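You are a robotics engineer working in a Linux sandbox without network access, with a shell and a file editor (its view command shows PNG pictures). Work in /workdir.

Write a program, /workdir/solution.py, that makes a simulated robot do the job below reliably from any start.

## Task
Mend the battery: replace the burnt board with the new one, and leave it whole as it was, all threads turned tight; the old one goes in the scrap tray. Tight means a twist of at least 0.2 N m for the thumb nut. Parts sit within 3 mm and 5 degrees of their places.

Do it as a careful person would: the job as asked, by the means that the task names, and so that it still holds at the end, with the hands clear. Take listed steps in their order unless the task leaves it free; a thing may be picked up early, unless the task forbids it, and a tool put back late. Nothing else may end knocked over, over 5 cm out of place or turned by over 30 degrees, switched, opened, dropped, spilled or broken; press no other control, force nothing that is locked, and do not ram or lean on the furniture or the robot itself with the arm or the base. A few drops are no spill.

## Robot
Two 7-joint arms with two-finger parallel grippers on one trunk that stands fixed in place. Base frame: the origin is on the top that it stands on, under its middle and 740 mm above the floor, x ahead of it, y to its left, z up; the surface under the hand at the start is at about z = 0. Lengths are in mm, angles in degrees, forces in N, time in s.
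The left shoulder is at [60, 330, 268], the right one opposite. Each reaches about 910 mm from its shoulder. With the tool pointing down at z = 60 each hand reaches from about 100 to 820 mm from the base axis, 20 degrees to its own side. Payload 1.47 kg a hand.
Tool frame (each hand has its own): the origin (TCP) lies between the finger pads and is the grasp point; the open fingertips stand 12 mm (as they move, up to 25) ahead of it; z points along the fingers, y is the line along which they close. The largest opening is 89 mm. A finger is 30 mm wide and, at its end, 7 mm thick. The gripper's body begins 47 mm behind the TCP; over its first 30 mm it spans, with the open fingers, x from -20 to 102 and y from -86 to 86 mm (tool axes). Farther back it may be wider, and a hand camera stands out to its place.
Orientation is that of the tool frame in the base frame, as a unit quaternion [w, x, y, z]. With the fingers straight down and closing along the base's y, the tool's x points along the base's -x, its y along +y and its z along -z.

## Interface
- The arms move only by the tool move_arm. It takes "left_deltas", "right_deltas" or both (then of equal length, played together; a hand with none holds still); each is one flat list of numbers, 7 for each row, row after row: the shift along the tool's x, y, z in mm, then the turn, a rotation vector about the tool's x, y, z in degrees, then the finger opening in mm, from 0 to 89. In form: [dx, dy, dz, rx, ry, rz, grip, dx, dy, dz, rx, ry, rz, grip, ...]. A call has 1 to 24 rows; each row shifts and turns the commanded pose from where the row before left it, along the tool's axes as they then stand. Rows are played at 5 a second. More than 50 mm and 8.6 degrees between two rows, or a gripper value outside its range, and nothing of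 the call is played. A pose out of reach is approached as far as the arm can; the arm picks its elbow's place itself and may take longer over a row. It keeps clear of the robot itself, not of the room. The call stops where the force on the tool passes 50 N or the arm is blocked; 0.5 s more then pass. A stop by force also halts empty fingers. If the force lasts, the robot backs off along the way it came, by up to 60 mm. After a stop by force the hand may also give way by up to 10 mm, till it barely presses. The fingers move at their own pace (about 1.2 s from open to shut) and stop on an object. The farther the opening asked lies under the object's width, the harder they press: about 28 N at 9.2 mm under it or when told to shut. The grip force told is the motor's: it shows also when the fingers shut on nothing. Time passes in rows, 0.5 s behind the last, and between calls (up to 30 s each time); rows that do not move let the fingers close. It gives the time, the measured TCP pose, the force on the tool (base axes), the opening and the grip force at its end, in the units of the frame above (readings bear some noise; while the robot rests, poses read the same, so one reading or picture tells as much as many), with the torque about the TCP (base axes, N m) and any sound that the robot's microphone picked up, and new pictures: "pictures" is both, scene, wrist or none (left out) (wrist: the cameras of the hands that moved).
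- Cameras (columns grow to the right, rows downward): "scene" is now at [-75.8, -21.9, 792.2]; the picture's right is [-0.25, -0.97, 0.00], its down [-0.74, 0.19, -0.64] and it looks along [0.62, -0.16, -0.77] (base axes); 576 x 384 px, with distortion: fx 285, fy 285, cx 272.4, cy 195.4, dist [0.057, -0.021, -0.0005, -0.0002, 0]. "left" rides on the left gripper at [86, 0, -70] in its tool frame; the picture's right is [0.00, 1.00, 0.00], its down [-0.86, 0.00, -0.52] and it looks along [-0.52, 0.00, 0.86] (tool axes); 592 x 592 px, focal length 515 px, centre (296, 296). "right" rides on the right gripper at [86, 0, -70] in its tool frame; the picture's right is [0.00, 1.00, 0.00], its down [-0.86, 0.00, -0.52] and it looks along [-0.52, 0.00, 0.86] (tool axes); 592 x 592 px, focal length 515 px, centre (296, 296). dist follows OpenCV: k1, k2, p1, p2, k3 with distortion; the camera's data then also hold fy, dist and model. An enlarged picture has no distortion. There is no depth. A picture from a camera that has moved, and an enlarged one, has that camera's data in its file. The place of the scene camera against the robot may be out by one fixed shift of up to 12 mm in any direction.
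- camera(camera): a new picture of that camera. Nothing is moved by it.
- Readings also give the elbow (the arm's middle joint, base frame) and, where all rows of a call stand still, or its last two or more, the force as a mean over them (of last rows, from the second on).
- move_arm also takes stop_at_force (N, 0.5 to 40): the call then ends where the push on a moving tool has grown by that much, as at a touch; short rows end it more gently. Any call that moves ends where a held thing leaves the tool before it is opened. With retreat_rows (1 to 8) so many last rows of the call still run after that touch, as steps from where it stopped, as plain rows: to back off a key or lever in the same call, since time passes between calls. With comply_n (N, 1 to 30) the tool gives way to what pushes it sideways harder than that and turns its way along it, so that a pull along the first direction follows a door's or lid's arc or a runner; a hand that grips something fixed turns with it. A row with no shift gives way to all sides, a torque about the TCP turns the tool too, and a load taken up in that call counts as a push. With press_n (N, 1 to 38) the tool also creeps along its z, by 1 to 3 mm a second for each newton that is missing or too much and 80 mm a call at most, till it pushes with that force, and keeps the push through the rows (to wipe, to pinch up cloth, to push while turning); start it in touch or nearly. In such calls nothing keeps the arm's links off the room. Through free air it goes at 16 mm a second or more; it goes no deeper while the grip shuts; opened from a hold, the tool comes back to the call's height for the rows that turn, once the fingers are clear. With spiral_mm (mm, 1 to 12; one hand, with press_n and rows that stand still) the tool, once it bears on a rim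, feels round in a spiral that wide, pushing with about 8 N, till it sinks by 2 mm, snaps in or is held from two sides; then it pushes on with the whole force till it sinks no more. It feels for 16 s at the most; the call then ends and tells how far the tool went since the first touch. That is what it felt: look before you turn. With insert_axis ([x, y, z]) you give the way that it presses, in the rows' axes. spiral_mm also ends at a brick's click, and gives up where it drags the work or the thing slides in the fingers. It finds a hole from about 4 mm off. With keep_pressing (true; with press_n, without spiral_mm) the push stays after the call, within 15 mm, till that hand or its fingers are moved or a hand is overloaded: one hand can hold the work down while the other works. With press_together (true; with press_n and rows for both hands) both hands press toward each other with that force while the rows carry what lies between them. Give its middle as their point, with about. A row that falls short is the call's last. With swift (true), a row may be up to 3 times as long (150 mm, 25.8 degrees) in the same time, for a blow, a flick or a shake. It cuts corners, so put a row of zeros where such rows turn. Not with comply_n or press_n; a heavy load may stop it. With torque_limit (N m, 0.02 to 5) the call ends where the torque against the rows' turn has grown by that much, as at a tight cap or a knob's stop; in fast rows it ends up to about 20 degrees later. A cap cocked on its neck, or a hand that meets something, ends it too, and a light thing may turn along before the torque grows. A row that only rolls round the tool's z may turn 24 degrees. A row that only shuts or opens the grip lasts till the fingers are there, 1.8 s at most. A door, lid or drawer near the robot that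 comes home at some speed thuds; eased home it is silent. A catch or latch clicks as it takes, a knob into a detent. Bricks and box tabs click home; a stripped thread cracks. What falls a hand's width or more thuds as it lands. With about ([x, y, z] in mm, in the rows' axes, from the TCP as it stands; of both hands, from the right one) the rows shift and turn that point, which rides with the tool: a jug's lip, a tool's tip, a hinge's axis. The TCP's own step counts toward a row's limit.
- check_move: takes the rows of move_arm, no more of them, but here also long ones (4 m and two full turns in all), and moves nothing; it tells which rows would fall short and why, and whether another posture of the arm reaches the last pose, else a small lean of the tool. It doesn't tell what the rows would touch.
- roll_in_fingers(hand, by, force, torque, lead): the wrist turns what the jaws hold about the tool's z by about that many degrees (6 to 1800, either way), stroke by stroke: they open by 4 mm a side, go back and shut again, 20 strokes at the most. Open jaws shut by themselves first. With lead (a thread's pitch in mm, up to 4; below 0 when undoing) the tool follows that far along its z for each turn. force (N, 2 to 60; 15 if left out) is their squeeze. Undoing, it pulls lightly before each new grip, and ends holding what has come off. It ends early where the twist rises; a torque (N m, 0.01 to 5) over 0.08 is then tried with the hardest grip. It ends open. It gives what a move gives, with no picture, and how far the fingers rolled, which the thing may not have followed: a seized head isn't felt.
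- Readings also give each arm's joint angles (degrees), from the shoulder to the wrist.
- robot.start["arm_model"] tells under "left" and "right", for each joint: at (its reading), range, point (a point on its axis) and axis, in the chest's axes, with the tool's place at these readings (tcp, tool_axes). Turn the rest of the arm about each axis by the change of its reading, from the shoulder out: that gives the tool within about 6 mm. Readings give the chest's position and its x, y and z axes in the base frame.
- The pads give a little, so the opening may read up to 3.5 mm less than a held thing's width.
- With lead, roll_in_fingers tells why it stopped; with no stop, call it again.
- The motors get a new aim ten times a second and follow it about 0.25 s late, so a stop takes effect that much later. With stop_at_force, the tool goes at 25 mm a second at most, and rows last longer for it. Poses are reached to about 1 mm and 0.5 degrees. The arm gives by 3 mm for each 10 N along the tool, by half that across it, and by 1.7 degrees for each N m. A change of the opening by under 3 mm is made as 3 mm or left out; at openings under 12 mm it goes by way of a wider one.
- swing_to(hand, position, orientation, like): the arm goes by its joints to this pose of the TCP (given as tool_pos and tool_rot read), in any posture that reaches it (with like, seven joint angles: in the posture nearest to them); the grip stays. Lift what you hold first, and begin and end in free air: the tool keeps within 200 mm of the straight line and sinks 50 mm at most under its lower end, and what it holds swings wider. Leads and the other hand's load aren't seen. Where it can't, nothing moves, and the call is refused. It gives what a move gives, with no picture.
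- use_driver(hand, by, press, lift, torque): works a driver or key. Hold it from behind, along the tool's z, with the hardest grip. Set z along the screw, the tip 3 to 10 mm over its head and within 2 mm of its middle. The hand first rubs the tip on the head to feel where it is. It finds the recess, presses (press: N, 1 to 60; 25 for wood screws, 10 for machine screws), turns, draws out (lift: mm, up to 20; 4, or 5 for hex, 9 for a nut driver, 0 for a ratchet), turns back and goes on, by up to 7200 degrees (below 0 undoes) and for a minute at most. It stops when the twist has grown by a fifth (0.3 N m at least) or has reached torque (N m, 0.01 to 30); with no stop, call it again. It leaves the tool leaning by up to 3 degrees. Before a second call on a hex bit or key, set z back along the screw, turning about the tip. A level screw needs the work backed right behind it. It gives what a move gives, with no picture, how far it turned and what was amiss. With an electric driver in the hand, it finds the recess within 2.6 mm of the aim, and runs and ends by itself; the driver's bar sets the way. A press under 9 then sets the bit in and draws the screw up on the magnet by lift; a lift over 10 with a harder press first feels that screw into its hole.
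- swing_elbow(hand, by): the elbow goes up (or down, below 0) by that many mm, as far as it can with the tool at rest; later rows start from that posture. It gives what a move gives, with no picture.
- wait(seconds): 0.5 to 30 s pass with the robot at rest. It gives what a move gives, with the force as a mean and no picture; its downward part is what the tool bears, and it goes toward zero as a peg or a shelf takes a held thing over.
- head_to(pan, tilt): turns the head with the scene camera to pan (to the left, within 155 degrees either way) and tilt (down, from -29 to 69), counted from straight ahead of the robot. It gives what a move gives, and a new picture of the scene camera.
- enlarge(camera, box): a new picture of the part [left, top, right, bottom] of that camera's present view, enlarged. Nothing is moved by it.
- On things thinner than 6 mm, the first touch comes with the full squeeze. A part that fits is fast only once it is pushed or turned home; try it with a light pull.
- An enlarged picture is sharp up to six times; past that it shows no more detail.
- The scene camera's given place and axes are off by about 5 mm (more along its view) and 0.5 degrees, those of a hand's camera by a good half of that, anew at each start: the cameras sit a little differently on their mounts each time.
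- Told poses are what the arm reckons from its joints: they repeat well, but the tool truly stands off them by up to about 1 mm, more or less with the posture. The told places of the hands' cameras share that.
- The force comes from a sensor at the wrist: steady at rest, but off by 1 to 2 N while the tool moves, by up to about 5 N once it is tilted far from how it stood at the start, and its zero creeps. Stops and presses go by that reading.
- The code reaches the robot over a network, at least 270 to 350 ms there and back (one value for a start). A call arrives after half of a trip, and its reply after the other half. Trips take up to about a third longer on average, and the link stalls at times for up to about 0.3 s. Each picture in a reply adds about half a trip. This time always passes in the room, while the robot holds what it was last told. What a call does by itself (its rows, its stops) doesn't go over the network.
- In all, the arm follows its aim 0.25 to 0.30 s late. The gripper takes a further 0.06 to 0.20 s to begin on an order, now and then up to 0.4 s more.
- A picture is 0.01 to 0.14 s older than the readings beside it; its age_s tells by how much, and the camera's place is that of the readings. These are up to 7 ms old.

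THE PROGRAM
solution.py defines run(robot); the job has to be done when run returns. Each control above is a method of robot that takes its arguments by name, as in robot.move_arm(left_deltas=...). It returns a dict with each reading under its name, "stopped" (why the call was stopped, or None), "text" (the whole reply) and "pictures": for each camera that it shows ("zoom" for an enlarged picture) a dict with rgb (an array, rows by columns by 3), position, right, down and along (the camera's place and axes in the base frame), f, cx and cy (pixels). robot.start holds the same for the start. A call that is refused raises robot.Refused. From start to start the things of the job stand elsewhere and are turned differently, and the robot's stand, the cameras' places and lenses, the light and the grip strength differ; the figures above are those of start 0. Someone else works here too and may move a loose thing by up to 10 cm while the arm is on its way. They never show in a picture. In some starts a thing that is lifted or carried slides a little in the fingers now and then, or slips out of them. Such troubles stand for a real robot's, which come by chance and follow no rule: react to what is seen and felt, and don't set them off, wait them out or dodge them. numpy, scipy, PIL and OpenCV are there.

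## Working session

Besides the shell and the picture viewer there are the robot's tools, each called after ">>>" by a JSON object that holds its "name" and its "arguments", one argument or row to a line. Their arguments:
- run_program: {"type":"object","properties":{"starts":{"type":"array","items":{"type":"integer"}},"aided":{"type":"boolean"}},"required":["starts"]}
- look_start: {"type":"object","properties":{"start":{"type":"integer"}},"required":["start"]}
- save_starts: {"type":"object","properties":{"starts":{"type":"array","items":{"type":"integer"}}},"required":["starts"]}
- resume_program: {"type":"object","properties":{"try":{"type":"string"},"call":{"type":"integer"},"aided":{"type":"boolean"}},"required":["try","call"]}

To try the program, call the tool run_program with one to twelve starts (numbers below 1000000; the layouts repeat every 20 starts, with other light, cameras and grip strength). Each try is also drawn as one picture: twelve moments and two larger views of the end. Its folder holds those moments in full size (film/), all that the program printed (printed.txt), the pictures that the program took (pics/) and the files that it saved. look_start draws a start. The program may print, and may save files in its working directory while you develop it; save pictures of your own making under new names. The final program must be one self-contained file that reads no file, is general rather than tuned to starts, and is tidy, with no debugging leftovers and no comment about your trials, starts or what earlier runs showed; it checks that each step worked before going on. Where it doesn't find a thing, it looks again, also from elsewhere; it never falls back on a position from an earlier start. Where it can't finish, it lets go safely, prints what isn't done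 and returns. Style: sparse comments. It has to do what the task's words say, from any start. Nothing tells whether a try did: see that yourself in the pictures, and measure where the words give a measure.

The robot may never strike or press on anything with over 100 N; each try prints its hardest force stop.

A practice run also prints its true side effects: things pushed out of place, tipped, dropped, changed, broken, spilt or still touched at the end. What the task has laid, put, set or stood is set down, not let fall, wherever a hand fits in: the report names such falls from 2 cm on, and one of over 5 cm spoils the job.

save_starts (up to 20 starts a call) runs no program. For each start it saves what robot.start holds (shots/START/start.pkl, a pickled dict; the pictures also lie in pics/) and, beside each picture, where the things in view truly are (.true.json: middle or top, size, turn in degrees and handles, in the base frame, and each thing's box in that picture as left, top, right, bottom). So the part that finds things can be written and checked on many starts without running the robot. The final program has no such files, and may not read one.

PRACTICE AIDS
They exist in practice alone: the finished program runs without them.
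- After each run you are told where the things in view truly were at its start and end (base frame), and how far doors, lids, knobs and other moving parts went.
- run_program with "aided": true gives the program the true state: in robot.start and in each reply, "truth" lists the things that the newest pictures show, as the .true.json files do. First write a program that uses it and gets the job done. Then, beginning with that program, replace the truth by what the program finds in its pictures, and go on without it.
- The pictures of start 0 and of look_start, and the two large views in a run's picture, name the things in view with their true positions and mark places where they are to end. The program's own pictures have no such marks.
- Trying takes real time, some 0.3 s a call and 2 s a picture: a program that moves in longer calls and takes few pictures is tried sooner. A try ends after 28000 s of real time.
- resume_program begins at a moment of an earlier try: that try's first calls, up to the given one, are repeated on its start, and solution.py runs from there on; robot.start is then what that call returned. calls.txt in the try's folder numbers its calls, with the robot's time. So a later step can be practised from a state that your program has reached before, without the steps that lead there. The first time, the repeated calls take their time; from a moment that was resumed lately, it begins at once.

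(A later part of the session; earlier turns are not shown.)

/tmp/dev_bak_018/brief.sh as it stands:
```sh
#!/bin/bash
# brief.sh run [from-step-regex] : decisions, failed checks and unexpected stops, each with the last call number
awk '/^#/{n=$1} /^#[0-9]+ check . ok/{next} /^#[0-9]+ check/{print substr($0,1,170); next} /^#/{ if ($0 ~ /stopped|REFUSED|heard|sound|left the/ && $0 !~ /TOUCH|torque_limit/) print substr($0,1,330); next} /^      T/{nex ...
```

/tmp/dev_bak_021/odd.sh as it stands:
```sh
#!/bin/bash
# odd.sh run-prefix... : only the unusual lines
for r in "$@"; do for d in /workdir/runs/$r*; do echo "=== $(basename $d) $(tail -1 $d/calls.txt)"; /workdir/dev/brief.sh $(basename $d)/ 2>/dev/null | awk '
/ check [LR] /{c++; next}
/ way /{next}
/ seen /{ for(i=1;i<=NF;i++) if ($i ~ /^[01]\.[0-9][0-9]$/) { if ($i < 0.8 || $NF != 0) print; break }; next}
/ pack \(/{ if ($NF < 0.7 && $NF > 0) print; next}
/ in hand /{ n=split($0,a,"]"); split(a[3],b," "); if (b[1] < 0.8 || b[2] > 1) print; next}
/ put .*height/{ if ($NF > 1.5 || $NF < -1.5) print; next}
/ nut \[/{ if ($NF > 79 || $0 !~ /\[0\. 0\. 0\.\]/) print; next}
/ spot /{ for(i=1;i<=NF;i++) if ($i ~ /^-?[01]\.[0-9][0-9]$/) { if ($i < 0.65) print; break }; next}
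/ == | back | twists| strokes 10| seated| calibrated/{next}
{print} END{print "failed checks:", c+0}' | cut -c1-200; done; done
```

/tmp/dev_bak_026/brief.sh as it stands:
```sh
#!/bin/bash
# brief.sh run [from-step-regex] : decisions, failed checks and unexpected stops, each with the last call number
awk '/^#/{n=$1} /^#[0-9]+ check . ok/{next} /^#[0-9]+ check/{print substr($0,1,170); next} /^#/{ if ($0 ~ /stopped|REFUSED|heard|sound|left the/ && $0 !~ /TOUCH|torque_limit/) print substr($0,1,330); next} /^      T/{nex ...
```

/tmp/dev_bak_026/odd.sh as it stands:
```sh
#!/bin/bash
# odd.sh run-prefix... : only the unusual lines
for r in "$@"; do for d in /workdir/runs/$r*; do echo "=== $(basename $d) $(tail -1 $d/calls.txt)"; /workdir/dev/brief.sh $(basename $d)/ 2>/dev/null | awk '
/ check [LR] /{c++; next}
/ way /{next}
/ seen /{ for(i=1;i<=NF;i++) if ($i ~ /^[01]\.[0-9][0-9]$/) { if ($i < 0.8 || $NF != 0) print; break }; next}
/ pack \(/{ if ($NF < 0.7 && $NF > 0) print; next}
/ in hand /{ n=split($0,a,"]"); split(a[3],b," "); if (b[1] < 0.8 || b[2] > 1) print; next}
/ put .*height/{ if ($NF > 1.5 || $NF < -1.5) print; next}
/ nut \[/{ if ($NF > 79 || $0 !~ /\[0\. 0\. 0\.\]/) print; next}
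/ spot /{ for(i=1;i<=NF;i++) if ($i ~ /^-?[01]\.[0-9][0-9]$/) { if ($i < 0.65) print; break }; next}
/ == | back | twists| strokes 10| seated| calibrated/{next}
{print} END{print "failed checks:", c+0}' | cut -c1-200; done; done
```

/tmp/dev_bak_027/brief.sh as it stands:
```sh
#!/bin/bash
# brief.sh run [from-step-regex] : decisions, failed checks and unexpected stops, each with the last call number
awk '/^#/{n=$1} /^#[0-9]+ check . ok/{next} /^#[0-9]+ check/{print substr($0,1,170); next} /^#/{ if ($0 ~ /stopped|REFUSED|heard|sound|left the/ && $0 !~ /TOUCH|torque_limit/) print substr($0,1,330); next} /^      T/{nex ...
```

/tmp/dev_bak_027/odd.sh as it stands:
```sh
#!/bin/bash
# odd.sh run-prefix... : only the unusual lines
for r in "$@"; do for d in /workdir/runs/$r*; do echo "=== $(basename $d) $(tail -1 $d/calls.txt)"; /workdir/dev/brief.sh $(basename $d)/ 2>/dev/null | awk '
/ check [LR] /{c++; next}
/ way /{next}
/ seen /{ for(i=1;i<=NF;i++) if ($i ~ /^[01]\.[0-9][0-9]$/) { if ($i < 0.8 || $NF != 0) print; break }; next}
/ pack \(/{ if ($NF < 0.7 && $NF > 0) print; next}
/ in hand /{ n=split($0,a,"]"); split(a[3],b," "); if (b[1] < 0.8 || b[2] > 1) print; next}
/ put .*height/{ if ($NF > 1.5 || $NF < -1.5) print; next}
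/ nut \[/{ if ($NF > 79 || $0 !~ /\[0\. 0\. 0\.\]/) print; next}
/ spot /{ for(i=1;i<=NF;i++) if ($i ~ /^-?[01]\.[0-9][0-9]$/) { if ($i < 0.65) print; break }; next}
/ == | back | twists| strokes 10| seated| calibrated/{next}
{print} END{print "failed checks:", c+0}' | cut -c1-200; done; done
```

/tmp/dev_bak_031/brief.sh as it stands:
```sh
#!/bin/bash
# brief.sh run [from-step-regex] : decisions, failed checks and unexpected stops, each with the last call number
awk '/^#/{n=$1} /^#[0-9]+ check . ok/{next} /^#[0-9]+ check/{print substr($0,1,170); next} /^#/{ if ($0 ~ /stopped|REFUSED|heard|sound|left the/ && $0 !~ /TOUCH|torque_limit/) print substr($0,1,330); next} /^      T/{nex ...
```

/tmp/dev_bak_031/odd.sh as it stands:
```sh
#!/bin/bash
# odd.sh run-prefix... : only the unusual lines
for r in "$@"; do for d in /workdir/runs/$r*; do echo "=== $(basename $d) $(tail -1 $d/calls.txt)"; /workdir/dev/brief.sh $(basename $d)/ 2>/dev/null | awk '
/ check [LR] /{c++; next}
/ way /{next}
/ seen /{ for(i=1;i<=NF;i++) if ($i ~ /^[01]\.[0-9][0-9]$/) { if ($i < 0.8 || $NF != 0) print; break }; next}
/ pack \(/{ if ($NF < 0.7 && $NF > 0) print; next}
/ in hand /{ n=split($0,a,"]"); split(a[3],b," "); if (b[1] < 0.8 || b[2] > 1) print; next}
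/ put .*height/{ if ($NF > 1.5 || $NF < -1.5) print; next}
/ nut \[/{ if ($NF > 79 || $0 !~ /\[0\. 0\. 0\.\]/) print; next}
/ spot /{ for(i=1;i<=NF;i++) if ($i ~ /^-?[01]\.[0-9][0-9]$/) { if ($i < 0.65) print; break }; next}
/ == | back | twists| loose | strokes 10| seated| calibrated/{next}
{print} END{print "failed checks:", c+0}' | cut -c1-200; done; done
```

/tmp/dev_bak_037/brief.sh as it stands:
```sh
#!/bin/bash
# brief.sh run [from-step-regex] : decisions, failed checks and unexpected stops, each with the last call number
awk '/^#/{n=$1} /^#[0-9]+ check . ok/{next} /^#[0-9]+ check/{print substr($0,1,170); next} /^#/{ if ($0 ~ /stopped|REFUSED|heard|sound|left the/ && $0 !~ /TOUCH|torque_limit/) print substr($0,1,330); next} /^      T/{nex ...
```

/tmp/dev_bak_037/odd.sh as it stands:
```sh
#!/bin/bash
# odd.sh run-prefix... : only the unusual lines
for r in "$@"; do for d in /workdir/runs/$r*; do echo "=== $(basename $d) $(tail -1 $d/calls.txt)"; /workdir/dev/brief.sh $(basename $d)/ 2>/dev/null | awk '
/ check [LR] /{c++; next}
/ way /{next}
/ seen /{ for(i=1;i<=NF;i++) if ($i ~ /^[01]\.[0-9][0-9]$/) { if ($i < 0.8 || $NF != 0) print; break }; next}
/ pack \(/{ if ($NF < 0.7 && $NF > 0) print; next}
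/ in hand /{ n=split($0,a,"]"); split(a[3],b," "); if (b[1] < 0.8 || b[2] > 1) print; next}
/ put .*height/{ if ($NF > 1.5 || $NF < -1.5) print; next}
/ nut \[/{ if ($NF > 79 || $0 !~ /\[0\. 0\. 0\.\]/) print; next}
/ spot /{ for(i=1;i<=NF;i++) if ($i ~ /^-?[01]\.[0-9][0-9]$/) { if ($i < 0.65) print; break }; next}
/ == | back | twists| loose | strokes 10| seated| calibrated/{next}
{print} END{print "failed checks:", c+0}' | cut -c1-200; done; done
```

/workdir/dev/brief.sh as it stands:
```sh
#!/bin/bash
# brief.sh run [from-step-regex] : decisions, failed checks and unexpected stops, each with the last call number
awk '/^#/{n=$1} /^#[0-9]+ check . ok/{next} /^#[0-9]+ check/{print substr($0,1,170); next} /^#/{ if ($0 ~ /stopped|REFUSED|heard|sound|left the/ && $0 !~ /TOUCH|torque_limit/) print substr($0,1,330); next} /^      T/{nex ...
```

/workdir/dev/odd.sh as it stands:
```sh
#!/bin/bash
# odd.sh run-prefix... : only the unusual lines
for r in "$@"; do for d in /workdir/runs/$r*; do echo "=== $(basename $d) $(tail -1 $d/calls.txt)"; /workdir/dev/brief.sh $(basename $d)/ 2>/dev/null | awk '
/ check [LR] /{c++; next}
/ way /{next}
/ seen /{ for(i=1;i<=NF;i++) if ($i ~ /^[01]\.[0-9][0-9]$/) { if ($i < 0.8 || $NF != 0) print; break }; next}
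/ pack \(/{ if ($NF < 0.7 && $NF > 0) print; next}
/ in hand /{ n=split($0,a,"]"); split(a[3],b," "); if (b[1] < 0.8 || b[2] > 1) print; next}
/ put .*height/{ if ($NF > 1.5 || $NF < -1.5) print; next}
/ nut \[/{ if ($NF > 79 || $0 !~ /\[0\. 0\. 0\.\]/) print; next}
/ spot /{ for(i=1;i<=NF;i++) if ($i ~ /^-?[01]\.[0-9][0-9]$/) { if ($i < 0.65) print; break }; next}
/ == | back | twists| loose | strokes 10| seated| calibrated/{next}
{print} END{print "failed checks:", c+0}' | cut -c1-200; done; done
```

>>> {"name": "run_program", "arguments": {
  "starts": [340,341,343,344,345,346,349,351,352,356,357,359],
  "aided": true
}}

```text
start 340: the program ran to its end; ended at 706 s after 359 calls; force stops 0; side effects: none; picture: runs/041_start340/film.png
truly, at the start (base frame, mm): new board middle [386.0, -210.0, 8.0], turned 16.0 degrees; service hatch middle [570.0, -40.0, 79.0], turned 0.0 degrees; thumb nut middle [500.0, -40.0, 79.0], turned 0.0 degrees; thumb nut middle [640.0, -40.0, 79.0], turned 0.0 degrees; scrap top [873.0, -109.0, 4.0], turned 27.0 degrees; scooter pack middle [540.0, -40.0, 44.0], turned 0.0 degrees; leaflet middle [661.0, 206.0, 133.0], turned -16.0 degrees
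truly, at the end (base frame, mm): service hatch middle [570.0, -40.0, 78.0], turned 0.0 degrees; thumb nut middle [500.0, -40.0, 79.0], turned 11.0 degrees; thumb nut middle [640.0, -40.0, 79.0], turned 28.0 degrees; burnt board middle [873.0, -109.0, 12.0], turned 27.0 degrees; scrap top [873.0, -109.0, 4.0], turned 27.0 degrees; scooter pack middle [540.0, -40.0, 44.0], turned 0.0 degrees; leaflet middle [661.0, 206.0, 133.0], turned -16.0 degrees; scrap tray middle [873.0, -109.0, 15.0], turned 27.0 degrees
The new board is in, the pack is closed with both nuts tight, and the burnt board is in the tray.

start 341: the program ran to its end; ended at 1215 s after 670 calls; force stops 0; side effects: none; picture: runs/041_start341/film.png
truly, at the start (base frame, mm): new board middle [249.0, 224.0, 8.0], turned -23.0 degrees; service hatch middle [160.0, -20.0, 79.0], turned -90.0 degrees; thumb nut middle [160.0, 50.0, 79.0], turned -90.0 degrees; thumb nut middle [160.0, -90.0, 79.0], turned -90.0 degrees; scrap top [226.0, -312.0, 4.0], turned -69.0 degrees; leaflet middle [458.0, 0.0, 133.0], turned -83.0 degrees; scrap tray middle [226.0, -312.0, 15.0], turned -69.0 degrees; scooter pack middle [160.0, 10.0, 44.0], turned -90.0 degrees
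truly, at the end (base frame, mm): service hatch middle [160.0, -20.0, 78.0], turned -90.0 degrees; thumb nut middle [160.0, 50.0, 79.0], turned 109.0 degrees; thumb nut middle [160.0, -90.0, 79.0], turned -43.0 degrees; burnt board middle [229.0, -320.0, 12.0], turned -69.0 degrees; scrap top [226.0, -312.0, 4.0], turned -69.0 degrees; scooter pack middle [160.0, 10.0, 44.0], turned -90.0 degrees; leaflet middle [458.0, 0.0, 133.0], turned -83.0 degrees; scrap tray middle [226.0, -312.0, 15.0], turned -69.0 degrees
The new board is in, the pack is closed with both nuts tight, and the burnt board is in the tray.

start 343: the program ran to its end; ended at 788 s after 366 calls; force stops 0; side effects: none; picture: runs/041_start343/film.png
truly, at the start (base frame, mm): new board middle [197.0, 228.0, 8.0], turned 42.0 degrees; service hatch middle [260.0, -70.0, 79.0], turned -90.0 degrees; thumb nut middle [260.0, 0.0, 79.0], turned -90.0 degrees; thumb nut middle [260.0, -140.0, 79.0], turned -90.0 degrees; scrap top [223.0, -388.0, 4.0], turned -104.0 degrees; scooter pack middle [260.0, -40.0, 44.0], turned -90.0 degrees; leaflet middle [554.0, -131.0, 133.0], turned -102.0 degrees; scrap tray middle [223.0, -388.0, 15.0], turned -104.0 degrees
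truly, at the end (base frame, mm): service hatch middle [261.0, -70.0, 78.0], turned -90.0 degrees; thumb nut middle [261.0, -1.0, 79.0], turned -89.0 degrees; thumb nut middle [261.0, -141.0, 79.0], turned 134.0 degrees; burnt board middle [224.0, -389.0, 12.0], turned -104.0 degrees; scrap top [223.0, -388.0, 4.0], turned -104.0 degrees; scooter pack middle [261.0, -41.0, 44.0], turned -90.0 degrees; leaflet middle [554.0, -131.0, 133.0], turned -102.0 degrees; scrap tray middle [223.0, -388.0, 15.0], turned -104.0 degrees
The new board is in, the pack is closed with both nuts tight, and the burnt board is in the tray.

start 344: the program ran to its end; ended at 800 s after 377 calls; force stops 0; side effects: none; picture: runs/041_start344/film.png
truly, at the start (base frame, mm): new board middle [43.0, 207.0, 8.0], turned -151.0 degrees; service hatch middle [260.0, -20.0, 79.0], turned -90.0 degrees; thumb nut middle [260.0, 50.0, 79.0], turned -90.0 degrees; thumb nut middle [260.0, -90.0, 79.0], turned -90.0 degrees; scrap top [268.0, -262.0, 4.0], turned -79.0 degrees; leaflet middle [565.0, -12.0, 133.0], turned -78.0 degrees; scrap tray middle [268.0, -262.0, 15.0], turned -79.0 degrees; scooter pack middle [260.0, 10.0, 44.0], turned -90.0 degrees
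truly, at the end (base frame, mm): new board middle [260.0, -20.0, 58.0], turned -90.0 degrees; service hatch middle [261.0, -20.0, 78.0], turned -90.0 degrees; thumb nut middle [260.0, 51.0, 79.0], turned 110.0 degrees; thumb nut middle [260.0, -89.0, 79.0], turned -163.0 degrees; burnt board middle [268.0, -260.0, 12.0], turned -79.0 degrees; scrap top [268.0, -262.0, 4.0], turned -79.0 degrees; scooter pack middle [260.0, 11.0, 44.0], turned -90.0 degrees; leaflet middle [565.0, -12.0, 133.0], turned -78.0 degrees; scrap tray middle [268.0, -262.0, 15.0], turned -79.0 degrees
The new board is in, the pack is closed with both nuts tight, and the burnt board is in the tray.

start 345: the program ran to its end; ended at 729 s after 344 calls; force stops 0; side effects: none; picture: runs/041_start345/film.png
truly, at the start (base frame, mm): new board middle [282.0, -103.0, 8.0], turned 54.0 degrees; service hatch middle [570.0, -40.0, 79.0], turned 0.0 degrees; thumb nut middle [500.0, -40.0, 79.0], turned 0.0 degrees; thumb nut middle [640.0, -40.0, 79.0], turned 0.0 degrees; scrap top [875.0, -126.0, 4.0], turned -29.0 degrees; scooter pack middle [540.0, -40.0, 44.0], turned 0.0 degrees; leaflet middle [679.0, 201.0, 133.0], turned 17.0 degrees
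truly, at the end (base frame, mm): new board middle [571.0, -40.0, 58.0], turned -1.0 degrees; service hatch middle [570.0, -40.0, 78.0], turned 0.0 degrees; thumb nut middle [500.0, -40.0, 79.0], turned 3.0 degrees; thumb nut middle [640.0, -40.0, 79.0], turned 20.0 degrees; burnt board middle [863.0, -118.0, 12.0], turned -9.0 degrees; scrap top [875.0, -126.0, 4.0], turned -29.0 degrees; scooter pack middle [540.0, -40.0, 44.0], turned 0.0 degrees; leaflet middle [679.0, 201.0, 133.0], turned 17.0 degrees; scrap tray middle [875.0, -126.0, 15.0], turned -29.0 degrees
The new board is in, the pack is closed with both nuts tight, and the burnt board is in the tray.

start 346: the program ran to its end; ended at 712 s after 357 calls; force stops 0; side effects: none; picture: runs/041_start346/film.png
truly, at the start (base frame, mm): new board middle [835.0, 110.0, 8.0], turned 108.0 degrees; service hatch middle [530.0, 40.0, 79.0], turned 180.0 degrees; thumb nut middle [600.0, 40.0, 79.0], turned 180.0 degrees; thumb nut middle [460.0, 40.0, 79.0], turned 180.0 degrees; scrap top [250.0, 99.0, 4.0], turned -146.0 degrees; leaflet middle [604.0, -224.0, 133.0], turned -160.0 degrees; scrap tray middle [250.0, 99.0, 15.0], turned -146.0 degrees; scooter pack middle [560.0, 40.0, 44.0], turned 180.0 degrees
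truly, at the end (base frame, mm): service hatch middle [530.0, 39.0, 78.0], turned -180.0 degrees; thumb nut middle [600.0, 39.0, 79.0], turned -175.0 degrees; thumb nut middle [460.0, 39.0, 79.0], turned -67.0 degrees; burnt board middle [251.0, 99.0, 12.0], turned 34.0 degrees; scrap top [250.0, 99.0, 4.0], turned -146.0 degrees; scooter pack middle [560.0, 39.0, 44.0], turned 180.0 degrees; leaflet middle [604.0, -224.0, 133.0], turned -160.0 degrees; scrap tray middle [250.0, 99.0, 15.0], turned -146.0 degrees
The new board is in, the pack is closed with both nuts tight, and the burnt board is in the tray.

start 349: the program ran to its end; ended at 744 s after 359 calls; force stops 0; side effects: none; picture: runs/041_start349/film.png
truly, at the start (base frame, mm): new board middle [242.0, -164.0, 8.0], turned -152.0 degrees; service hatch middle [570.0, -40.0, 79.0], turned 0.0 degrees; thumb nut middle [500.0, -40.0, 79.0], turned 0.0 degrees; thumb nut middle [640.0, -40.0, 79.0], turned 0.0 degrees; scrap top [806.0, -163.0, 4.0], turned 32.0 degrees; scooter pack middle [540.0, -40.0, 44.0], turned 0.0 degrees; leaflet middle [742.0, 205.0, 133.0], turned 1.0 degrees
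truly, at the end (base frame, mm): service hatch middle [571.0, -40.0, 78.0], turned 0.0 degrees; thumb nut middle [500.0, -40.0, 79.0], turned 5.0 degrees; thumb nut middle [640.0, -40.0, 79.0], turned 25.0 degrees; burnt board middle [806.0, -164.0, 12.0], turned 32.0 degrees; scrap top [806.0, -163.0, 4.0], turned 32.0 degrees; scooter pack middle [540.0, -40.0, 44.0], turned 0.0 degrees; leaflet middle [742.0, 205.0, 133.0], turned 1.0 degrees; scrap tray middle [806.0, -163.0, 15.0], turned 32.0 degrees
The new board is in, the pack is closed with both nuts tight, and the burnt board is in the tray.

start 351: the program ran to its end; ended at 872 s after 482 calls; force stops 0; side effects: none; picture: runs/041_start351/film.png
truly, at the start (base frame, mm): service hatch middle [260.0, 230.0, 79.0], turned -90.0 degrees; thumb nut middle [260.0, 300.0, 79.0], turned -90.0 degrees; thumb nut middle [260.0, 160.0, 79.0], turned -90.0 degrees; scrap top [164.0, -11.0, 4.0], turned -116.0 degrees; leaflet middle [512.0, 282.0, 133.0], turned -92.0 degrees; scooter pack middle [260.0, 260.0, 44.0], turned -90.0 degrees; scrap tray middle [164.0, -11.0, 15.0], turned -116.0 degrees
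truly, at the end (base frame, mm): service hatch middle [259.0, 229.0, 78.0], turned -90.0 degrees; thumb nut middle [260.0, 300.0, 79.0], turned 36.0 degrees; thumb nut middle [260.0, 160.0, 79.0], turned 68.0 degrees; burnt board middle [164.0, -11.0, 12.0], turned 64.0 degrees; scrap top [164.0, -11.0, 4.0], turned -116.0 degrees; scooter pack middle [260.0, 260.0, 44.0], turned -90.0 degrees; leaflet middle [512.0, 282.0, 133.0], turned -92.0 degrees; scrap tray middle [164.0, -11.0, 15.0], turned -116.0 degrees
The new board is in, the pack is closed with both nuts tight, and the burnt board is in the tray.

start 352: the program ran to its end; ended at 839 s after 402 calls; force stops 0; side effects: none; picture: runs/041_start352/film.png
truly, at the start (base frame, mm): new board middle [49.0, 136.0, 8.0], turned -108.0 degrees; service hatch middle [260.0, -70.0, 79.0], turned -90.0 degrees; thumb nut middle [260.0, 0.0, 79.0], turned -90.0 degrees; thumb nut middle [260.0, -140.0, 79.0], turned -90.0 degrees; scrap top [204.0, -313.0, 4.0], turned -110.0 degrees; leaflet middle [532.0, -201.0, 133.0], turned -85.0 degrees; scooter pack middle [260.0, -40.0, 44.0], turned -90.0 degrees; scrap tray middle [204.0, -313.0, 15.0], turned -110.0 degrees
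truly, at the end (base frame, mm): service hatch middle [261.0, -71.0, 78.0], turned -90.0 degrees; thumb nut middle [260.0, -1.0, 79.0], turned -83.0 degrees; thumb nut middle [261.0, -141.0, 79.0], turned -43.0 degrees; burnt board middle [205.0, -313.0, 12.0], turned -110.0 degrees; scrap top [204.0, -313.0, 4.0], turned -110.0 degrees; scooter pack middle [260.0, -41.0, 44.0], turned -90.0 degrees; leaflet middle [532.0, -201.0, 133.0], turned -85.0 degrees; scrap tray middle [204.0, -313.0, 15.0], turned -110.0 degrees
The new board is in, the pack is closed with both nuts tight, and the burnt board is in the tray.

start 356: the program ran to its end; ended at 792 s after 381 calls; force stops 0; side effects: none; picture: runs/041_start356/film.png
truly, at the start (base frame, mm): new board middle [467.0, -246.0, 8.0], turned -161.0 degrees; service hatch middle [570.0, -40.0, 79.0], turned 0.0 degrees; thumb nut middle [500.0, -40.0, 79.0], turned 0.0 degrees; thumb nut middle [640.0, -40.0, 79.0], turned 0.0 degrees; scrap top [832.0, -117.0, 4.0], turned -21.0 degrees; scooter pack middle [540.0, -40.0, 44.0], turned 0.0 degrees; leaflet middle [682.0, 213.0, 133.0], turned -21.0 degrees
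truly, at the end (base frame, mm): service hatch middle [569.0, -40.0, 78.0], turned 0.0 degrees; thumb nut middle [500.0, -40.0, 79.0], turned 10.0 degrees; thumb nut middle [640.0, -40.0, 79.0], turned 27.0 degrees; burnt board middle [832.0, -115.0, 12.0], turned -21.0 degrees; scrap top [832.0, -117.0, 4.0], turned -21.0 degrees; scooter pack middle [540.0, -40.0, 44.0], turned 0.0 degrees; leaflet middle [682.0, 213.0, 133.0], turned -21.0 degrees; scrap tray middle [832.0, -117.0, 15.0], turned -21.0 degrees
The new board is in, the pack is closed with both nuts tight, and the burnt board is in the tray.

start 357: the program ran to its end; ended at 888 s after 468 calls; force stops 0; side effects: none; picture: runs/041_start357/film.png
truly, at the start (base frame, mm): new board middle [204.0, 217.0, 8.0], turned 25.0 degrees; service hatch middle [260.0, -170.0, 79.0], turned -90.0 degrees; thumb nut middle [260.0, -100.0, 79.0], turned -90.0 degrees; thumb nut middle [260.0, -240.0, 79.0], turned -90.0 degrees; leaflet middle [453.0, -125.0, 133.0], turned -96.0 degrees; scooter pack middle [260.0, -140.0, 44.0], turned -90.0 degrees; scrap tray middle [170.0, -478.0, 15.0], turned -104.0 degrees
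truly, at the end (base frame, mm): service hatch middle [261.0, -170.0, 78.0], turned -90.0 degrees; thumb nut middle [260.0, -100.0, 79.0], turned -75.0 degrees; thumb nut middle [260.0, -240.0, 79.0], turned 51.0 degrees; burnt board middle [170.0, -479.0, 12.0], turned 76.0 degrees; scrap top [170.0, -478.0, 4.0], turned -104.0 degrees; scooter pack middle [260.0, -140.0, 44.0], turned -90.0 degrees; leaflet middle [453.0, -125.0, 133.0], turned -96.0 degrees; scrap tray middle [170.0, -478.0, 15.0], turned -104.0 degrees
The new board is in, the pack is closed with both nuts tight, and the burnt board is in the tray.

start 359: the program ran to its end; ended at 780 s after 376 calls; force stops 0; side effects: none; picture: runs/041_start359/film.png
truly, at the start (base frame, mm): new board middle [246.0, 323.0, 8.0], turned -79.0 degrees; service hatch middle [260.0, 30.0, 79.0], turned -90.0 degrees; thumb nut middle [260.0, 100.0, 79.0], turned -90.0 degrees; thumb nut middle [260.0, -40.0, 79.0], turned -90.0 degrees; scrap top [262.0, -259.0, 4.0], turned -123.0 degrees; leaflet middle [527.0, 44.0, 133.0], turned -94.0 degrees; scrap tray middle [262.0, -259.0, 15.0], turned -123.0 degrees; scooter pack middle [260.0, 60.0, 44.0], turned -90.0 degrees
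truly, at the end (base frame, mm): service hatch middle [260.0, 30.0, 78.0], turned -90.0 degrees; thumb nut middle [260.0, 99.0, 79.0], turned -82.0 degrees; thumb nut middle [260.0, -41.0, 79.0], turned -45.0 degrees; burnt board middle [264.0, -258.0, 12.0], turned -123.0 degrees; scrap top [262.0, -259.0, 4.0], turned -123.0 degrees; scooter pack middle [260.0, 59.0, 44.0], turned -90.0 degrees; leaflet middle [527.0, 44.0, 133.0], turned -94.0 degrees; scrap tray middle [262.0, -259.0, 15.0], turned -123.0 degrees
The new board is in, the pack is closed with both nuts tight, and the burnt board is in the tray.
```

```bash
cd /workdir && dev/odd.sh 041_ | cut -c1-190 | head -150
```

```text
=== 041_start340 359 706.3 s move_arm
#110 put thumb nut [0. 0. 0.] height 2.79
#144 move_ R {'stop_at_force': 12} t311 n5 g6.0 p[563.9,-41.4,103.7] yaw0.2 tilt35.0 q[35,19,-5,122,-64,17,90] F[-0.3,-0.3,-0.1] Mz0.05 gap6.5/0 stopped in row 5 (right hand): the held thing
#144 MISSING burnt board
#165 in hand burnt board [-0.15 -0.33 0.06] [-0.28 -0.13 -0.31] 0.82 6 (861.7 -112.1 82.1|22.6 0.4)
#268 turns 5.97
#305 in hand thumb nut [-1.05 0.83 0.81] [-0.11 -0.34 -0. ] 0.76 6 (639.6 -41.2 148.5|-123.5 0.4)
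#335 turns 6.01
#357 closed 0.88
failed checks: 0
=== 041_start341 670 1215.3 s move_arm
#71 move_ R t157 n18 g13.0 p[298.9,-80.1,130.8] yaw90.1 tilt0.3 q[27,-16,18,150,7,45,-49] F[-0.3,-0.2,-0.4] Mz0.01 gap12.4/0 stopped in row 16 (right hand): the held thing left the tool; the
#71 MISSING thumb nut
#75 seen thumb nut 1.00 (290.3 -175.0 0.0|17.6 0.0) 1
#78 seen thumb nut 0.90 (289.1 -173.7 0.1|-0.0 0.0) 1
#95 put thumb nut [0. 0. 0.] height -1.97
#100 seen thumb nut 0.71 (384.2 321.0 0.1|-0.0 0.0) 1
#104 seen thumb nut 0.71 (384.2 321.0 0.1|-0.0 0.0) 1
#105 seen thumb nut 0.71 (384.2 321.0 0.1|-0.0 0.0) 1
#113 seen thumb nut 0.76 (375.4 321.1 0.1|179.9 0.0) 2
#117 seen thumb nut 0.93 (374.9 322.1 -0.1|179.5 0.0) 2
#182 in hand thumb nut [0.18 0.11 5.36] [-0.03 -0.3 -0. ] 0.86 3 (300.1 -77.8 68.7|-89.9 0.2)
#187 put thumb nut [0. 0. 0.] height 3.66
#203 move_ L t415 n2 g0.0 p[160.5,-18.8,153.3] yaw-90.2 tilt0.3 q[121,-20,-46,144,-19,52,0] F[0.0,0.4,-0.2] Mz0.00 gap0.0/18 stopped in row 2 (left hand): the held thing left the tool; the c
#203 MISSING hatch
#238 move_ L {'stop_at_force': 12} t472 n5 g6.0 p[159.5,-19.8,99.4] yaw-89.8 tilt0.7 q[65,-7,9,148,1,39,-16] F[0.1,-0.1,0.0] Mz-0.01 gap6.4/0 stopped in row 5 (left hand): the held thing lef
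#238 MISSING burnt board
#292 put new board [0. 0. 0.] height 8.36
#326 put hatch [0. 0. 0.] height 10.97
#333 put hatch [0. 0. 0.] height 12.07
#340 put hatch [1.4 0. 0. ] height 11.55
#347 put hatch [-1.4 0. 0. ] height 7.36
#352 put hatch [0.7 1.21 0. ] height 11.82
#375 move_ L t703 n23 g13.2 p[300.4,136.3,149.7] yaw-21.4 tilt0.2 q[44,-25,-5,155,-3,50,20] F[0.0,0.2,0.3] Mz0.00 gap13.2/0 heard: thud / stopped in row 11 (left hand): the held thing left t
#375 MISSING thumb nut
#379 seen thumb nut 1.00 (267.2 213.2 0.0|0.0 0.0) 1
#382 seen thumb nut 0.84 (266.7 213.3 0.2|13.2 0.0) 1
#407 seen thumb nut 0.86 (305.0 336.7 -0.1|0.7 0.0) 2
#414 seen thumb nut 0.86 (305.0 335.4 -0.3|2.6 0.0) 2
#428 put thumb nut [0. 0. 0.] height -2.01
#433 seen thumb nut 0.79 (320.0 334.0 0.0|-0.0 0.0) 0
#447 in hand thumb nut [-0.58 0.05 -1.34] [ 0.46 6.95 -0.02] 0.40 6 (266.5 -134.3 66.3|-89.8 7.5)
#452 put thumb nut [0. 0. 0.] height 2.02
#506 turns 6.06
#629 turns 5.99
#668 closed 0.94
failed checks: 0
=== 041_start343 366 787.5 s move_arm
#253 nut [0. 0. 0.] height 79.06
#277 turns 6.09
#342 turns 6.02
#364 closed 0.83
failed checks: 0
=== 041_start344 377 800.0 s move_arm
#118 in hand thumb nut [ 0.69 -0.08 0.19] [-0.12 -0.72 -0. ] 0.81 6 (378.9 -180.4 71.6|-90.1 0.9)
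#230 in hand hatch [1.02 0.29 0.41] [-0.17 -0.14 -0.04] 0.75 6 (259.1 -17.0 138.3|-90.0 0.4)
#285 turns 6.03
#353 turns 6.01
#375 closed 0.91
failed checks: 8
=== 041_start345 344 729.0 s move_arm
#55 move_ R t137 n3 g13.0 p[539.7,-160.1,44.0] yaw-90.0 tilt0.4 q[45,26,-26,118,17,39,97] F[0.1,0.2,0.0] Mz0.00 gap12.8/0 stopped in row 3 (right hand): the held thing left the tool; the com
#55 MISSING thumb nut
#148 in hand burnt board [-0.34 -0.08 -0.25] [-0.25 -0.91 -0.17] 0.82 6 (850.0 -114.1 80.8|-7.2 0.7)
#194 pack (542.6 -41.1 0.0|-0.1 0.0) 0.20
#250 turns 6.00
#289 in hand thumb nut [0.01 0.1 1.28] [ 0.17 -0.58 0. ] 0.76 6 (641.5 -39.0 148.8|-123.4 1.1)
#320 turns 6.02
#342 closed 0.94
failed checks: 0
=== 041_start346 357 711.8 s move_arm
#59 in hand thumb nut [-0.64 0.4 6.41] [ 0.11 0.2 -0. ] 1.00 3 (559.9 159.5 68.5|90.0 0.3)
#64 put thumb nut [0. 0. 0.] height 4.51
#197 in hand hatch [-1.34 -0.79 -0.03] [-0.31 0.37 -0.35] 0.71 6 (528.4 38.3 138.2|179.4 0.3)
#255 turns 6.01
#286 MISSING thumb nut
#333 turns 6.01
#355 closed 0.92
failed checks: 0
=== 041_start349 359 744.0 s move_arm
#113 put thumb nut [0. 0. 0.] height 3.23
#214 in hand hatch [-0.51 0.87 -0.11] [ 0.11 -0. 0.01] 0.82 6 (570.4 -37.6 138.1|0.1 0.1)
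#271 turns 6.02
#307 in hand thumb nut [ 0.65 -0.7 0.08] [ 0.25 -0.43 0. ] 0.79 6 (641.0 -36.6 148.5|-123.5 0.5)
#335 turns 6.01
#357 closed 0.95
failed checks: 0
=== 041_start351 482 871.5 s move_arm
#1 spot pack 0.63 (259.0 268.3 0.0|-95.3 0.0)
#131 in hand thumb nut [ 1.29 -0.16 0.25] [ 0.39 0.03 -0. ] 0.82 6 (159.6 160.1 68.4|-179.8 0.4)
#191 seen burnt board 0.79 (259.2 229.3 50.2|-90.0 0.0) 0
#320 turns 6.02
#385 seen thumb nut 0.76 (160.2 160.9 0.0|0.0 0.0) 0
#397 in hand thumb nut [-1.61 0.56 -1. ] [-0.14 3.63 0. ] 0.71 6 (320.7 13.9 66.2|-90.3 3.9)
#406 seen thumb nut 0.72 (320.0 41.6 0.1|0.0 0.0) 0
#458 turns 6.02
#480 closed 0.91
failed checks: 59
=== 041_start352 402 839.3 s move_arm
#1 spot scrap tray 0.54 (204.0 -312.0 0.0|68.8 0.0)
#16 spot scrap tray 0.56 (204.0 -312.0 0.0|68.8 0.0)
#105 in hand thumb nut [ 0.11 -0.68 -0.55] [ 0.21 0.16 -0. ] 0.82 6 (380.1 79.8 69.6|0.2 0.2)
#167 in hand hatch [-0.94 -0.1 -0.14] [-0.24 0.41 -0.03] 0.83 2 (420.5 180.1 69.1|-29.9 0.6)
#309 turns 6.07
#378 turns 6.00
#400 closed 0.78
failed checks: 0
=== 041_start356 381 791.6 s move_arm
#111 in hand thumb nut [1.02 0.04 7.12] [ 0.15 -0.55 0. ] 0.83 3 (480.5 99.4 69.8|0.3 0.3)
#116 put thumb nut [0. 0. 0.] height 6.00
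#161 in hand burnt board [-0.17 0.35 0.42] [-0.13 -0.03 0.07] 0.82 6 (822.0 -116.8 81.7|-19.3 0.1)
#189 MISSING new board
#233 in hand hatch [ 0.48 -0.01 -1.86] [-0.18 -0.14 0.02] 0.82 6 (569.1 -38.2 136.7|0.1 0.3)
#288 turns 5.98
#326 in hand thumb nut [ 0.62 -0.78 0.65] [-0.14 -0.57 -0. ] 0.72 6 (638.6 -37.3 148.1|146.4 0.7)
#357 turns 6.02
#379 closed 0.94
failed checks: 0
=== 041_start357 468 887.8 s move_arm
#1 spot scrap tray 0.18 (172.0 -480.0 0.0|76.4 0.0)
#169 in hand thumb nut [-1.13 -0.23 7.98] [-0.21 -0.19 -0. ] 0.88 3 (138.9 59.7 68.3|0.3 0.2)
#174 put thumb nut [0. 0. 0.] height 5.99
#314 in hand hatch [-0.47 -0.67 0.04] [-0.2 -0.26 0.06] 0.80 6 (259.4 -171.6 137.5|-89.8 0.5)
#378 turns 6.03
#444 turns 6.00
#466 closed 0.95
failed checks: 46
=== 041_start359 376 779.9 s move_arm
#223 in hand hatch [-0.4 -0.54 -0.04] [-0.11 -0.16 -0.05] 0.79 6 (259.1 26.3 137.7|-90.5 0.3)
#227 put hatch [0. 0. 0.] height 11.06
#286 turns 5.99
#352 turns 6.04
#374 closed 0.81
failed checks: 0
```

```bash
cd /workdir && dev/brief.sh 041_start341/ "fit the new board" | head -70 | cut -c1-200; echo ......; dev/brief.sh 041_start359/ "fit the hatch" | head -20 | cut -c1-200
```

```text
#263 == fit the new board
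#263 way new board right 2.2 grip 180/15 (160.0 -20.6 50.0|-89.9 0.0) rolls -94 -22 stretch 497 192 z 149
#271 seen new board 1.00 (248.7 222.9 0.2|-23.0 0.0) 0
#271 way new board right 2.2 grip 180/15 (160.2 -21.8 50.0|-90.0 0.0) rolls -92 -22 stretch 507 191 z 149
#272 way new board right 0.7 grip 180/0 (160.2 -21.8 50.0|-90.0 0.0) rolls -86 -18 stretch 508 255 z 148
#275 seen new board 1.00 (249.1 222.4 0.0|-23.0 0.1) 0
#275 way new board right 0.7 grip 180/0 (160.2 -21.8 50.0|-90.0 0.0) rolls -86 -18 stretch 508 255 z 148
#287 in hand new board [ 0.28 -0.45 -3.94] [ 0.22 -1.43 0.04] 1.00 1 (159.1 -18.7 119.0|-89.6 1.4)
#287 pack (160.2 8.2 0.3|-89.9 0.0) 1.00
#292 put new board [0. 0. 0.] height 8.36
#294 in hand new board [-0.69 0.1 0.11] [-0.6 -0.34 0.06] 0.84 1 (158.3 -20.3 80.2|-89.8 0.6)
#299 put new board [0. 0. 0.] height 0.48
#303 seen new board 0.95 (160.4 -21.2 50.4|-90.3 0.1) 0
#303 pack (160.0 9.1 0.5|-89.9 0.1) 1.00
#303 == fit the hatch
#303 way hatch left 1.7 grip 0/0 (160.0 -20.9 68.0|-89.9 0.0) rolls 95 16 stretch 287 299 z 270
#309 seen hatch 1.00 (420.6 360.0 -0.0|90.1 0.0) 0
#309 way hatch left 1.7 grip 0/0 (160.0 -20.6 68.0|-89.9 0.0) rolls 95 16 stretch 286 299 z 270
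#321 in hand hatch [-0.08 -0.05 -3.03] [-0.17 -0.27 -0.05] 0.85 1 (158.4 -20.3 133.7|-89.7 0.2)
#321 pack (160.0 9.4 0.0|-89.9 0.0) 0.00
#326 put hatch [0. 0. 0.] height 10.97
#328 in hand hatch [ 0. 0.27 -0.3 ] [ 0.43 -0.04 -0.01] 0.92 1 (158.9 -20.2 97.5|-89.7 0.6)
#333 put hatch [0. 0. 0.] height 12.07
#335 in hand hatch [ 0.48 -0.13 0.18] [-0.13 -0.08 0. ] 0.89 1 (158.4 -20.8 97.8|-89.7 0.1)
#340 put hatch [1.4 0. 0. ] height 11.55
#342 in hand hatch [-0.6 -0.2 0.11] [-0.27 -0.09 0.13] 0.85 1 (157.8 -21.0 98.2|-89.8 0.3)
#347 put hatch [-1.4 0. 0. ] height 7.36
#349 in hand hatch [0.39 0.21 0.16] [ 0.13 0.11 -0.07] 0.90 1 (159.1 -18.7 98.2|-90.0 0.4)
#352 put hatch [0.7 1.21 0. ] height 11.82
#354 in hand hatch [ 0.13 -0.35 -0.09] [ 0.2 -0.02 -0.04] 0.90 1 (159.5 -20.6 98.3|-90.0 0.4)
#357 put hatch [-0.7 -1.21 0. ] height 0.03
#361 seen hatch 0.97 (159.7 -19.3 68.0|90.5 0.0) 0
#361 pack (159.6 10.1 0.3|-89.9 0.1) 1.00
#361 == screw a thumb nut on tight
#361 way thumb nut left 9.0 grip 30/0 (280.0 -160.0 0.0|-89.9 0.0) rolls -25 -6 stretch 182 461 z 150
#364 seen thumb nut 0.90 (316.8 351.3 0.1|-0.0 0.0) 0
#364 way thumb nut left 9.0 grip 30/0 (280.0 -160.0 0.0|-89.9 0.0) rolls -25 -6 stretch 182 461 z 150
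#375 move_ L t703 n23 g13.2 p[300.4,136.3,149.7] yaw-21.4 tilt0.2 q[44,-25,-5,155,-3,50,20] F[0.0,0.2,0.3] Mz0.00 gap13.2/0 heard: thud / stopped in row 11 (left hand): the held thing left the tool; t
#375 MISSING thumb nut
#379 seen thumb nut 1.00 (267.2 213.2 0.0|0.0 0.0) 1
#379 way thumb nut left 2.9 grip -120/57 (320.0 340.0 0.0|0.1 0.0) rolls 131 2 stretch 272 300 z 150
#382 seen thumb nut 0.84 (266.7 213.3 0.2|13.2 0.0) 1
#382 way thumb nut left 2.9 grip -120/57 (320.0 340.0 0.0|0.1 0.0) rolls 131 2 stretch 272 300 z 150
#400 put thumb nut [0. 0. 0.] height -0.55
#407 seen thumb nut 0.86 (305.0 336.7 -0.1|0.7 0.0) 2
#407 way thumb nut right 5.8 grip 180/0 (320.0 340.0 0.0|60.1 0.0) rolls -110 22 stretch 633 494 z 83
#410 way thumb nut right 5.8 grip 180/0 (340.0 340.0 0.0|60.1 0.0) rolls -110 18 stretch 633 501 z 83
#410 way thumb nut right 6.2 grip 180/-20 (320.0 340.0 0.0|60.1 0.0) rolls -103 12 stretch 608 530 z 90
#414 seen thumb nut 0.86 (305.0 335.4 -0.3|2.6 0.0) 2
#414 way thumb nut right 6.2 grip 180/-20 (320.0 340.0 0.0|60.1 0.0) rolls -105 12 stretch 604 530 z 90
#428 put thumb nut [0. 0. 0.] height -2.01
#433 seen thumb nut 0.79 (320.0 334.0 0.0|-0.0 0.0) 0
#433 way thumb nut right 2.1 grip 30/0 (159.9 49.1 78.0|-59.9 0.0) rolls 39 105 stretch 637 327 z None
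#433 way thumb nut right 2.1 grip 30/0 (159.9 49.1 78.0|-29.9 0.0) rolls 39 75 stretch 637 327 z None
#433 way thumb nut right 2.1 grip 60/0 (159.9 49.1 78.0|-89.9 0.0) rolls 9 105 stretch 637 327 z None
#433 way thumb nut right 2.1 grip 60/0 (159.9 49.1 78.0|-59.9 0.0) rolls 9 75 stretch 637 327 z None
#433 way thumb nut right 2.1 grip 90/0 (159.9 49.1 78.0|-89.9 0.0) rolls -21 75 stretch 637 327 z None
#433 way thumb nut right 2.1 grip 90/0 (159.9 49.1 78.0|-59.9 0.0) rolls -21 45 stretch 637 327 z None
#433 way thumb nut right 2.1 grip 120/0 (159.9 49.1 78.0|-89.9 0.0) rolls -51 45 stretch 637 327 z None
#433 way thumb nut right 2.1 grip 120/0 (159.9 49.1 78.0|-59.9 0.0) rolls -51 15 stretch 637 327 z None
#433 way thumb nut right 2.1 grip 150/0 (159.9 49.1 78.0|-89.9 0.0) rolls -81 15 stretch 637 327 z None
#433 way thumb nut right 2.1 grip 150/0 (159.9 49.1 78.0|-179.9 0.0) rolls -81 105 stretch 637 327 z None
#433 way thumb nut right 2.1 grip 180/0 (159.9 49.1 78.0|150.1 0.0) rolls -111 105 stretch 637 327 z None
#433 way thumb nut right 2.1 grip 180/0 (159.9 49.1 78.0|-179.9 0.0) rolls -111 75 stretch 637 327 z None
#433 way thumb nut right 2.1 grip 0/0 (159.9 49.1 78.0|-29.9 0.0) rolls 69 105 stretch 637 327 z None
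#433 way thumb nut right 2.1 grip 0/0 (159.9 49.1 78.0|0.1 0.0) rolls 69 75 stretch 637 327 z None
#433 way thumb nut right 2.1 grip -60/0 (159.9 49.1 78.0|30.1 0.0) rolls 129 105 stretch 637 327 z None
#433 way thumb nut right 2.1 grip -60/0 (159.9 49.1 78.0|60.1 0.0) rolls 129 75 stretch 637 327 z None
#433 way thumb nut right 2.1 grip -30/0 (159.9 49.1 78.0|0.1 0.0) rolls 99 105 stretch 637 327 z None
#433 way thumb nut right 2.1 grip -30/0 (159.9 49.1 78.0|30.1 0.0) rolls 99 75 stretch 637 327 z None
......
#210 == fit the hatch
#210 way hatch right 0.0 grip 180/0 (260.4 29.9 68.0|-90.0 0.0) rolls 7 -29 stretch 347 345 z 270
#213 seen hatch 0.96 (480.2 -280.1 -0.1|-0.3 0.0) 0
#213 way hatch right 0.0 grip 180/0 (260.4 29.9 68.0|-90.0 0.0) rolls 7 -29 stretch 347 345 z 270
#223 in hand hatch [-0.4 -0.54 -0.04] [-0.11 -0.16 -0.05] 0.79 6 (259.1 26.3 137.7|-90.5 0.3)
#223 pack (260.4 59.9 0.0|-90.0 0.0) 0.00
#227 put hatch [0. 0. 0.] height 11.06
#229 in hand hatch [ 0.03 0.2 -0.07] [-0.03 0.03 0.04] 0.85 1 (258.7 26.4 97.4|-90.3 0.5)
#234 put hatch [0. 0. 0.] height 0.09
#238 seen hatch 0.96 (260.5 30.0 68.2|89.7 0.0) 0
#238 pack (260.5 59.6 0.4|-90.0 0.0) 1.00
#238 == screw a thumb nut on tight
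#238 way thumb nut right 0.0 grip 180/0 (260.6 99.6 78.0|-90.0 0.0) rolls -103 -25 stretch 385 407 z 158
#241 seen thumb nut 0.90 (160.7 120.3 0.1|0.0 0.0) 0
#241 way thumb nut right 0.0 grip 180/0 (260.6 99.6 78.0|-90.0 0.0) rolls -103 -25 stretch 385 407 z 158
#255 in hand thumb nut [1.14 0.16 0.26] [ 0.08 -1.44 0. ] 0.88 1 (258.5 96.1 147.5|4.9 1.6)
#255 pack (260.3 59.3 -0.1|-90.1 0.0) 1.00
#257 in hand thumb nut [-0.22 0.03 -0.05] [ 0.17 0.92 -0. ] 0.96 1 (259.0 96.1 86.3|4.8 0.7)
#262 nut [0. 0. 0.] height 78.20
#286 turns 5.99
```

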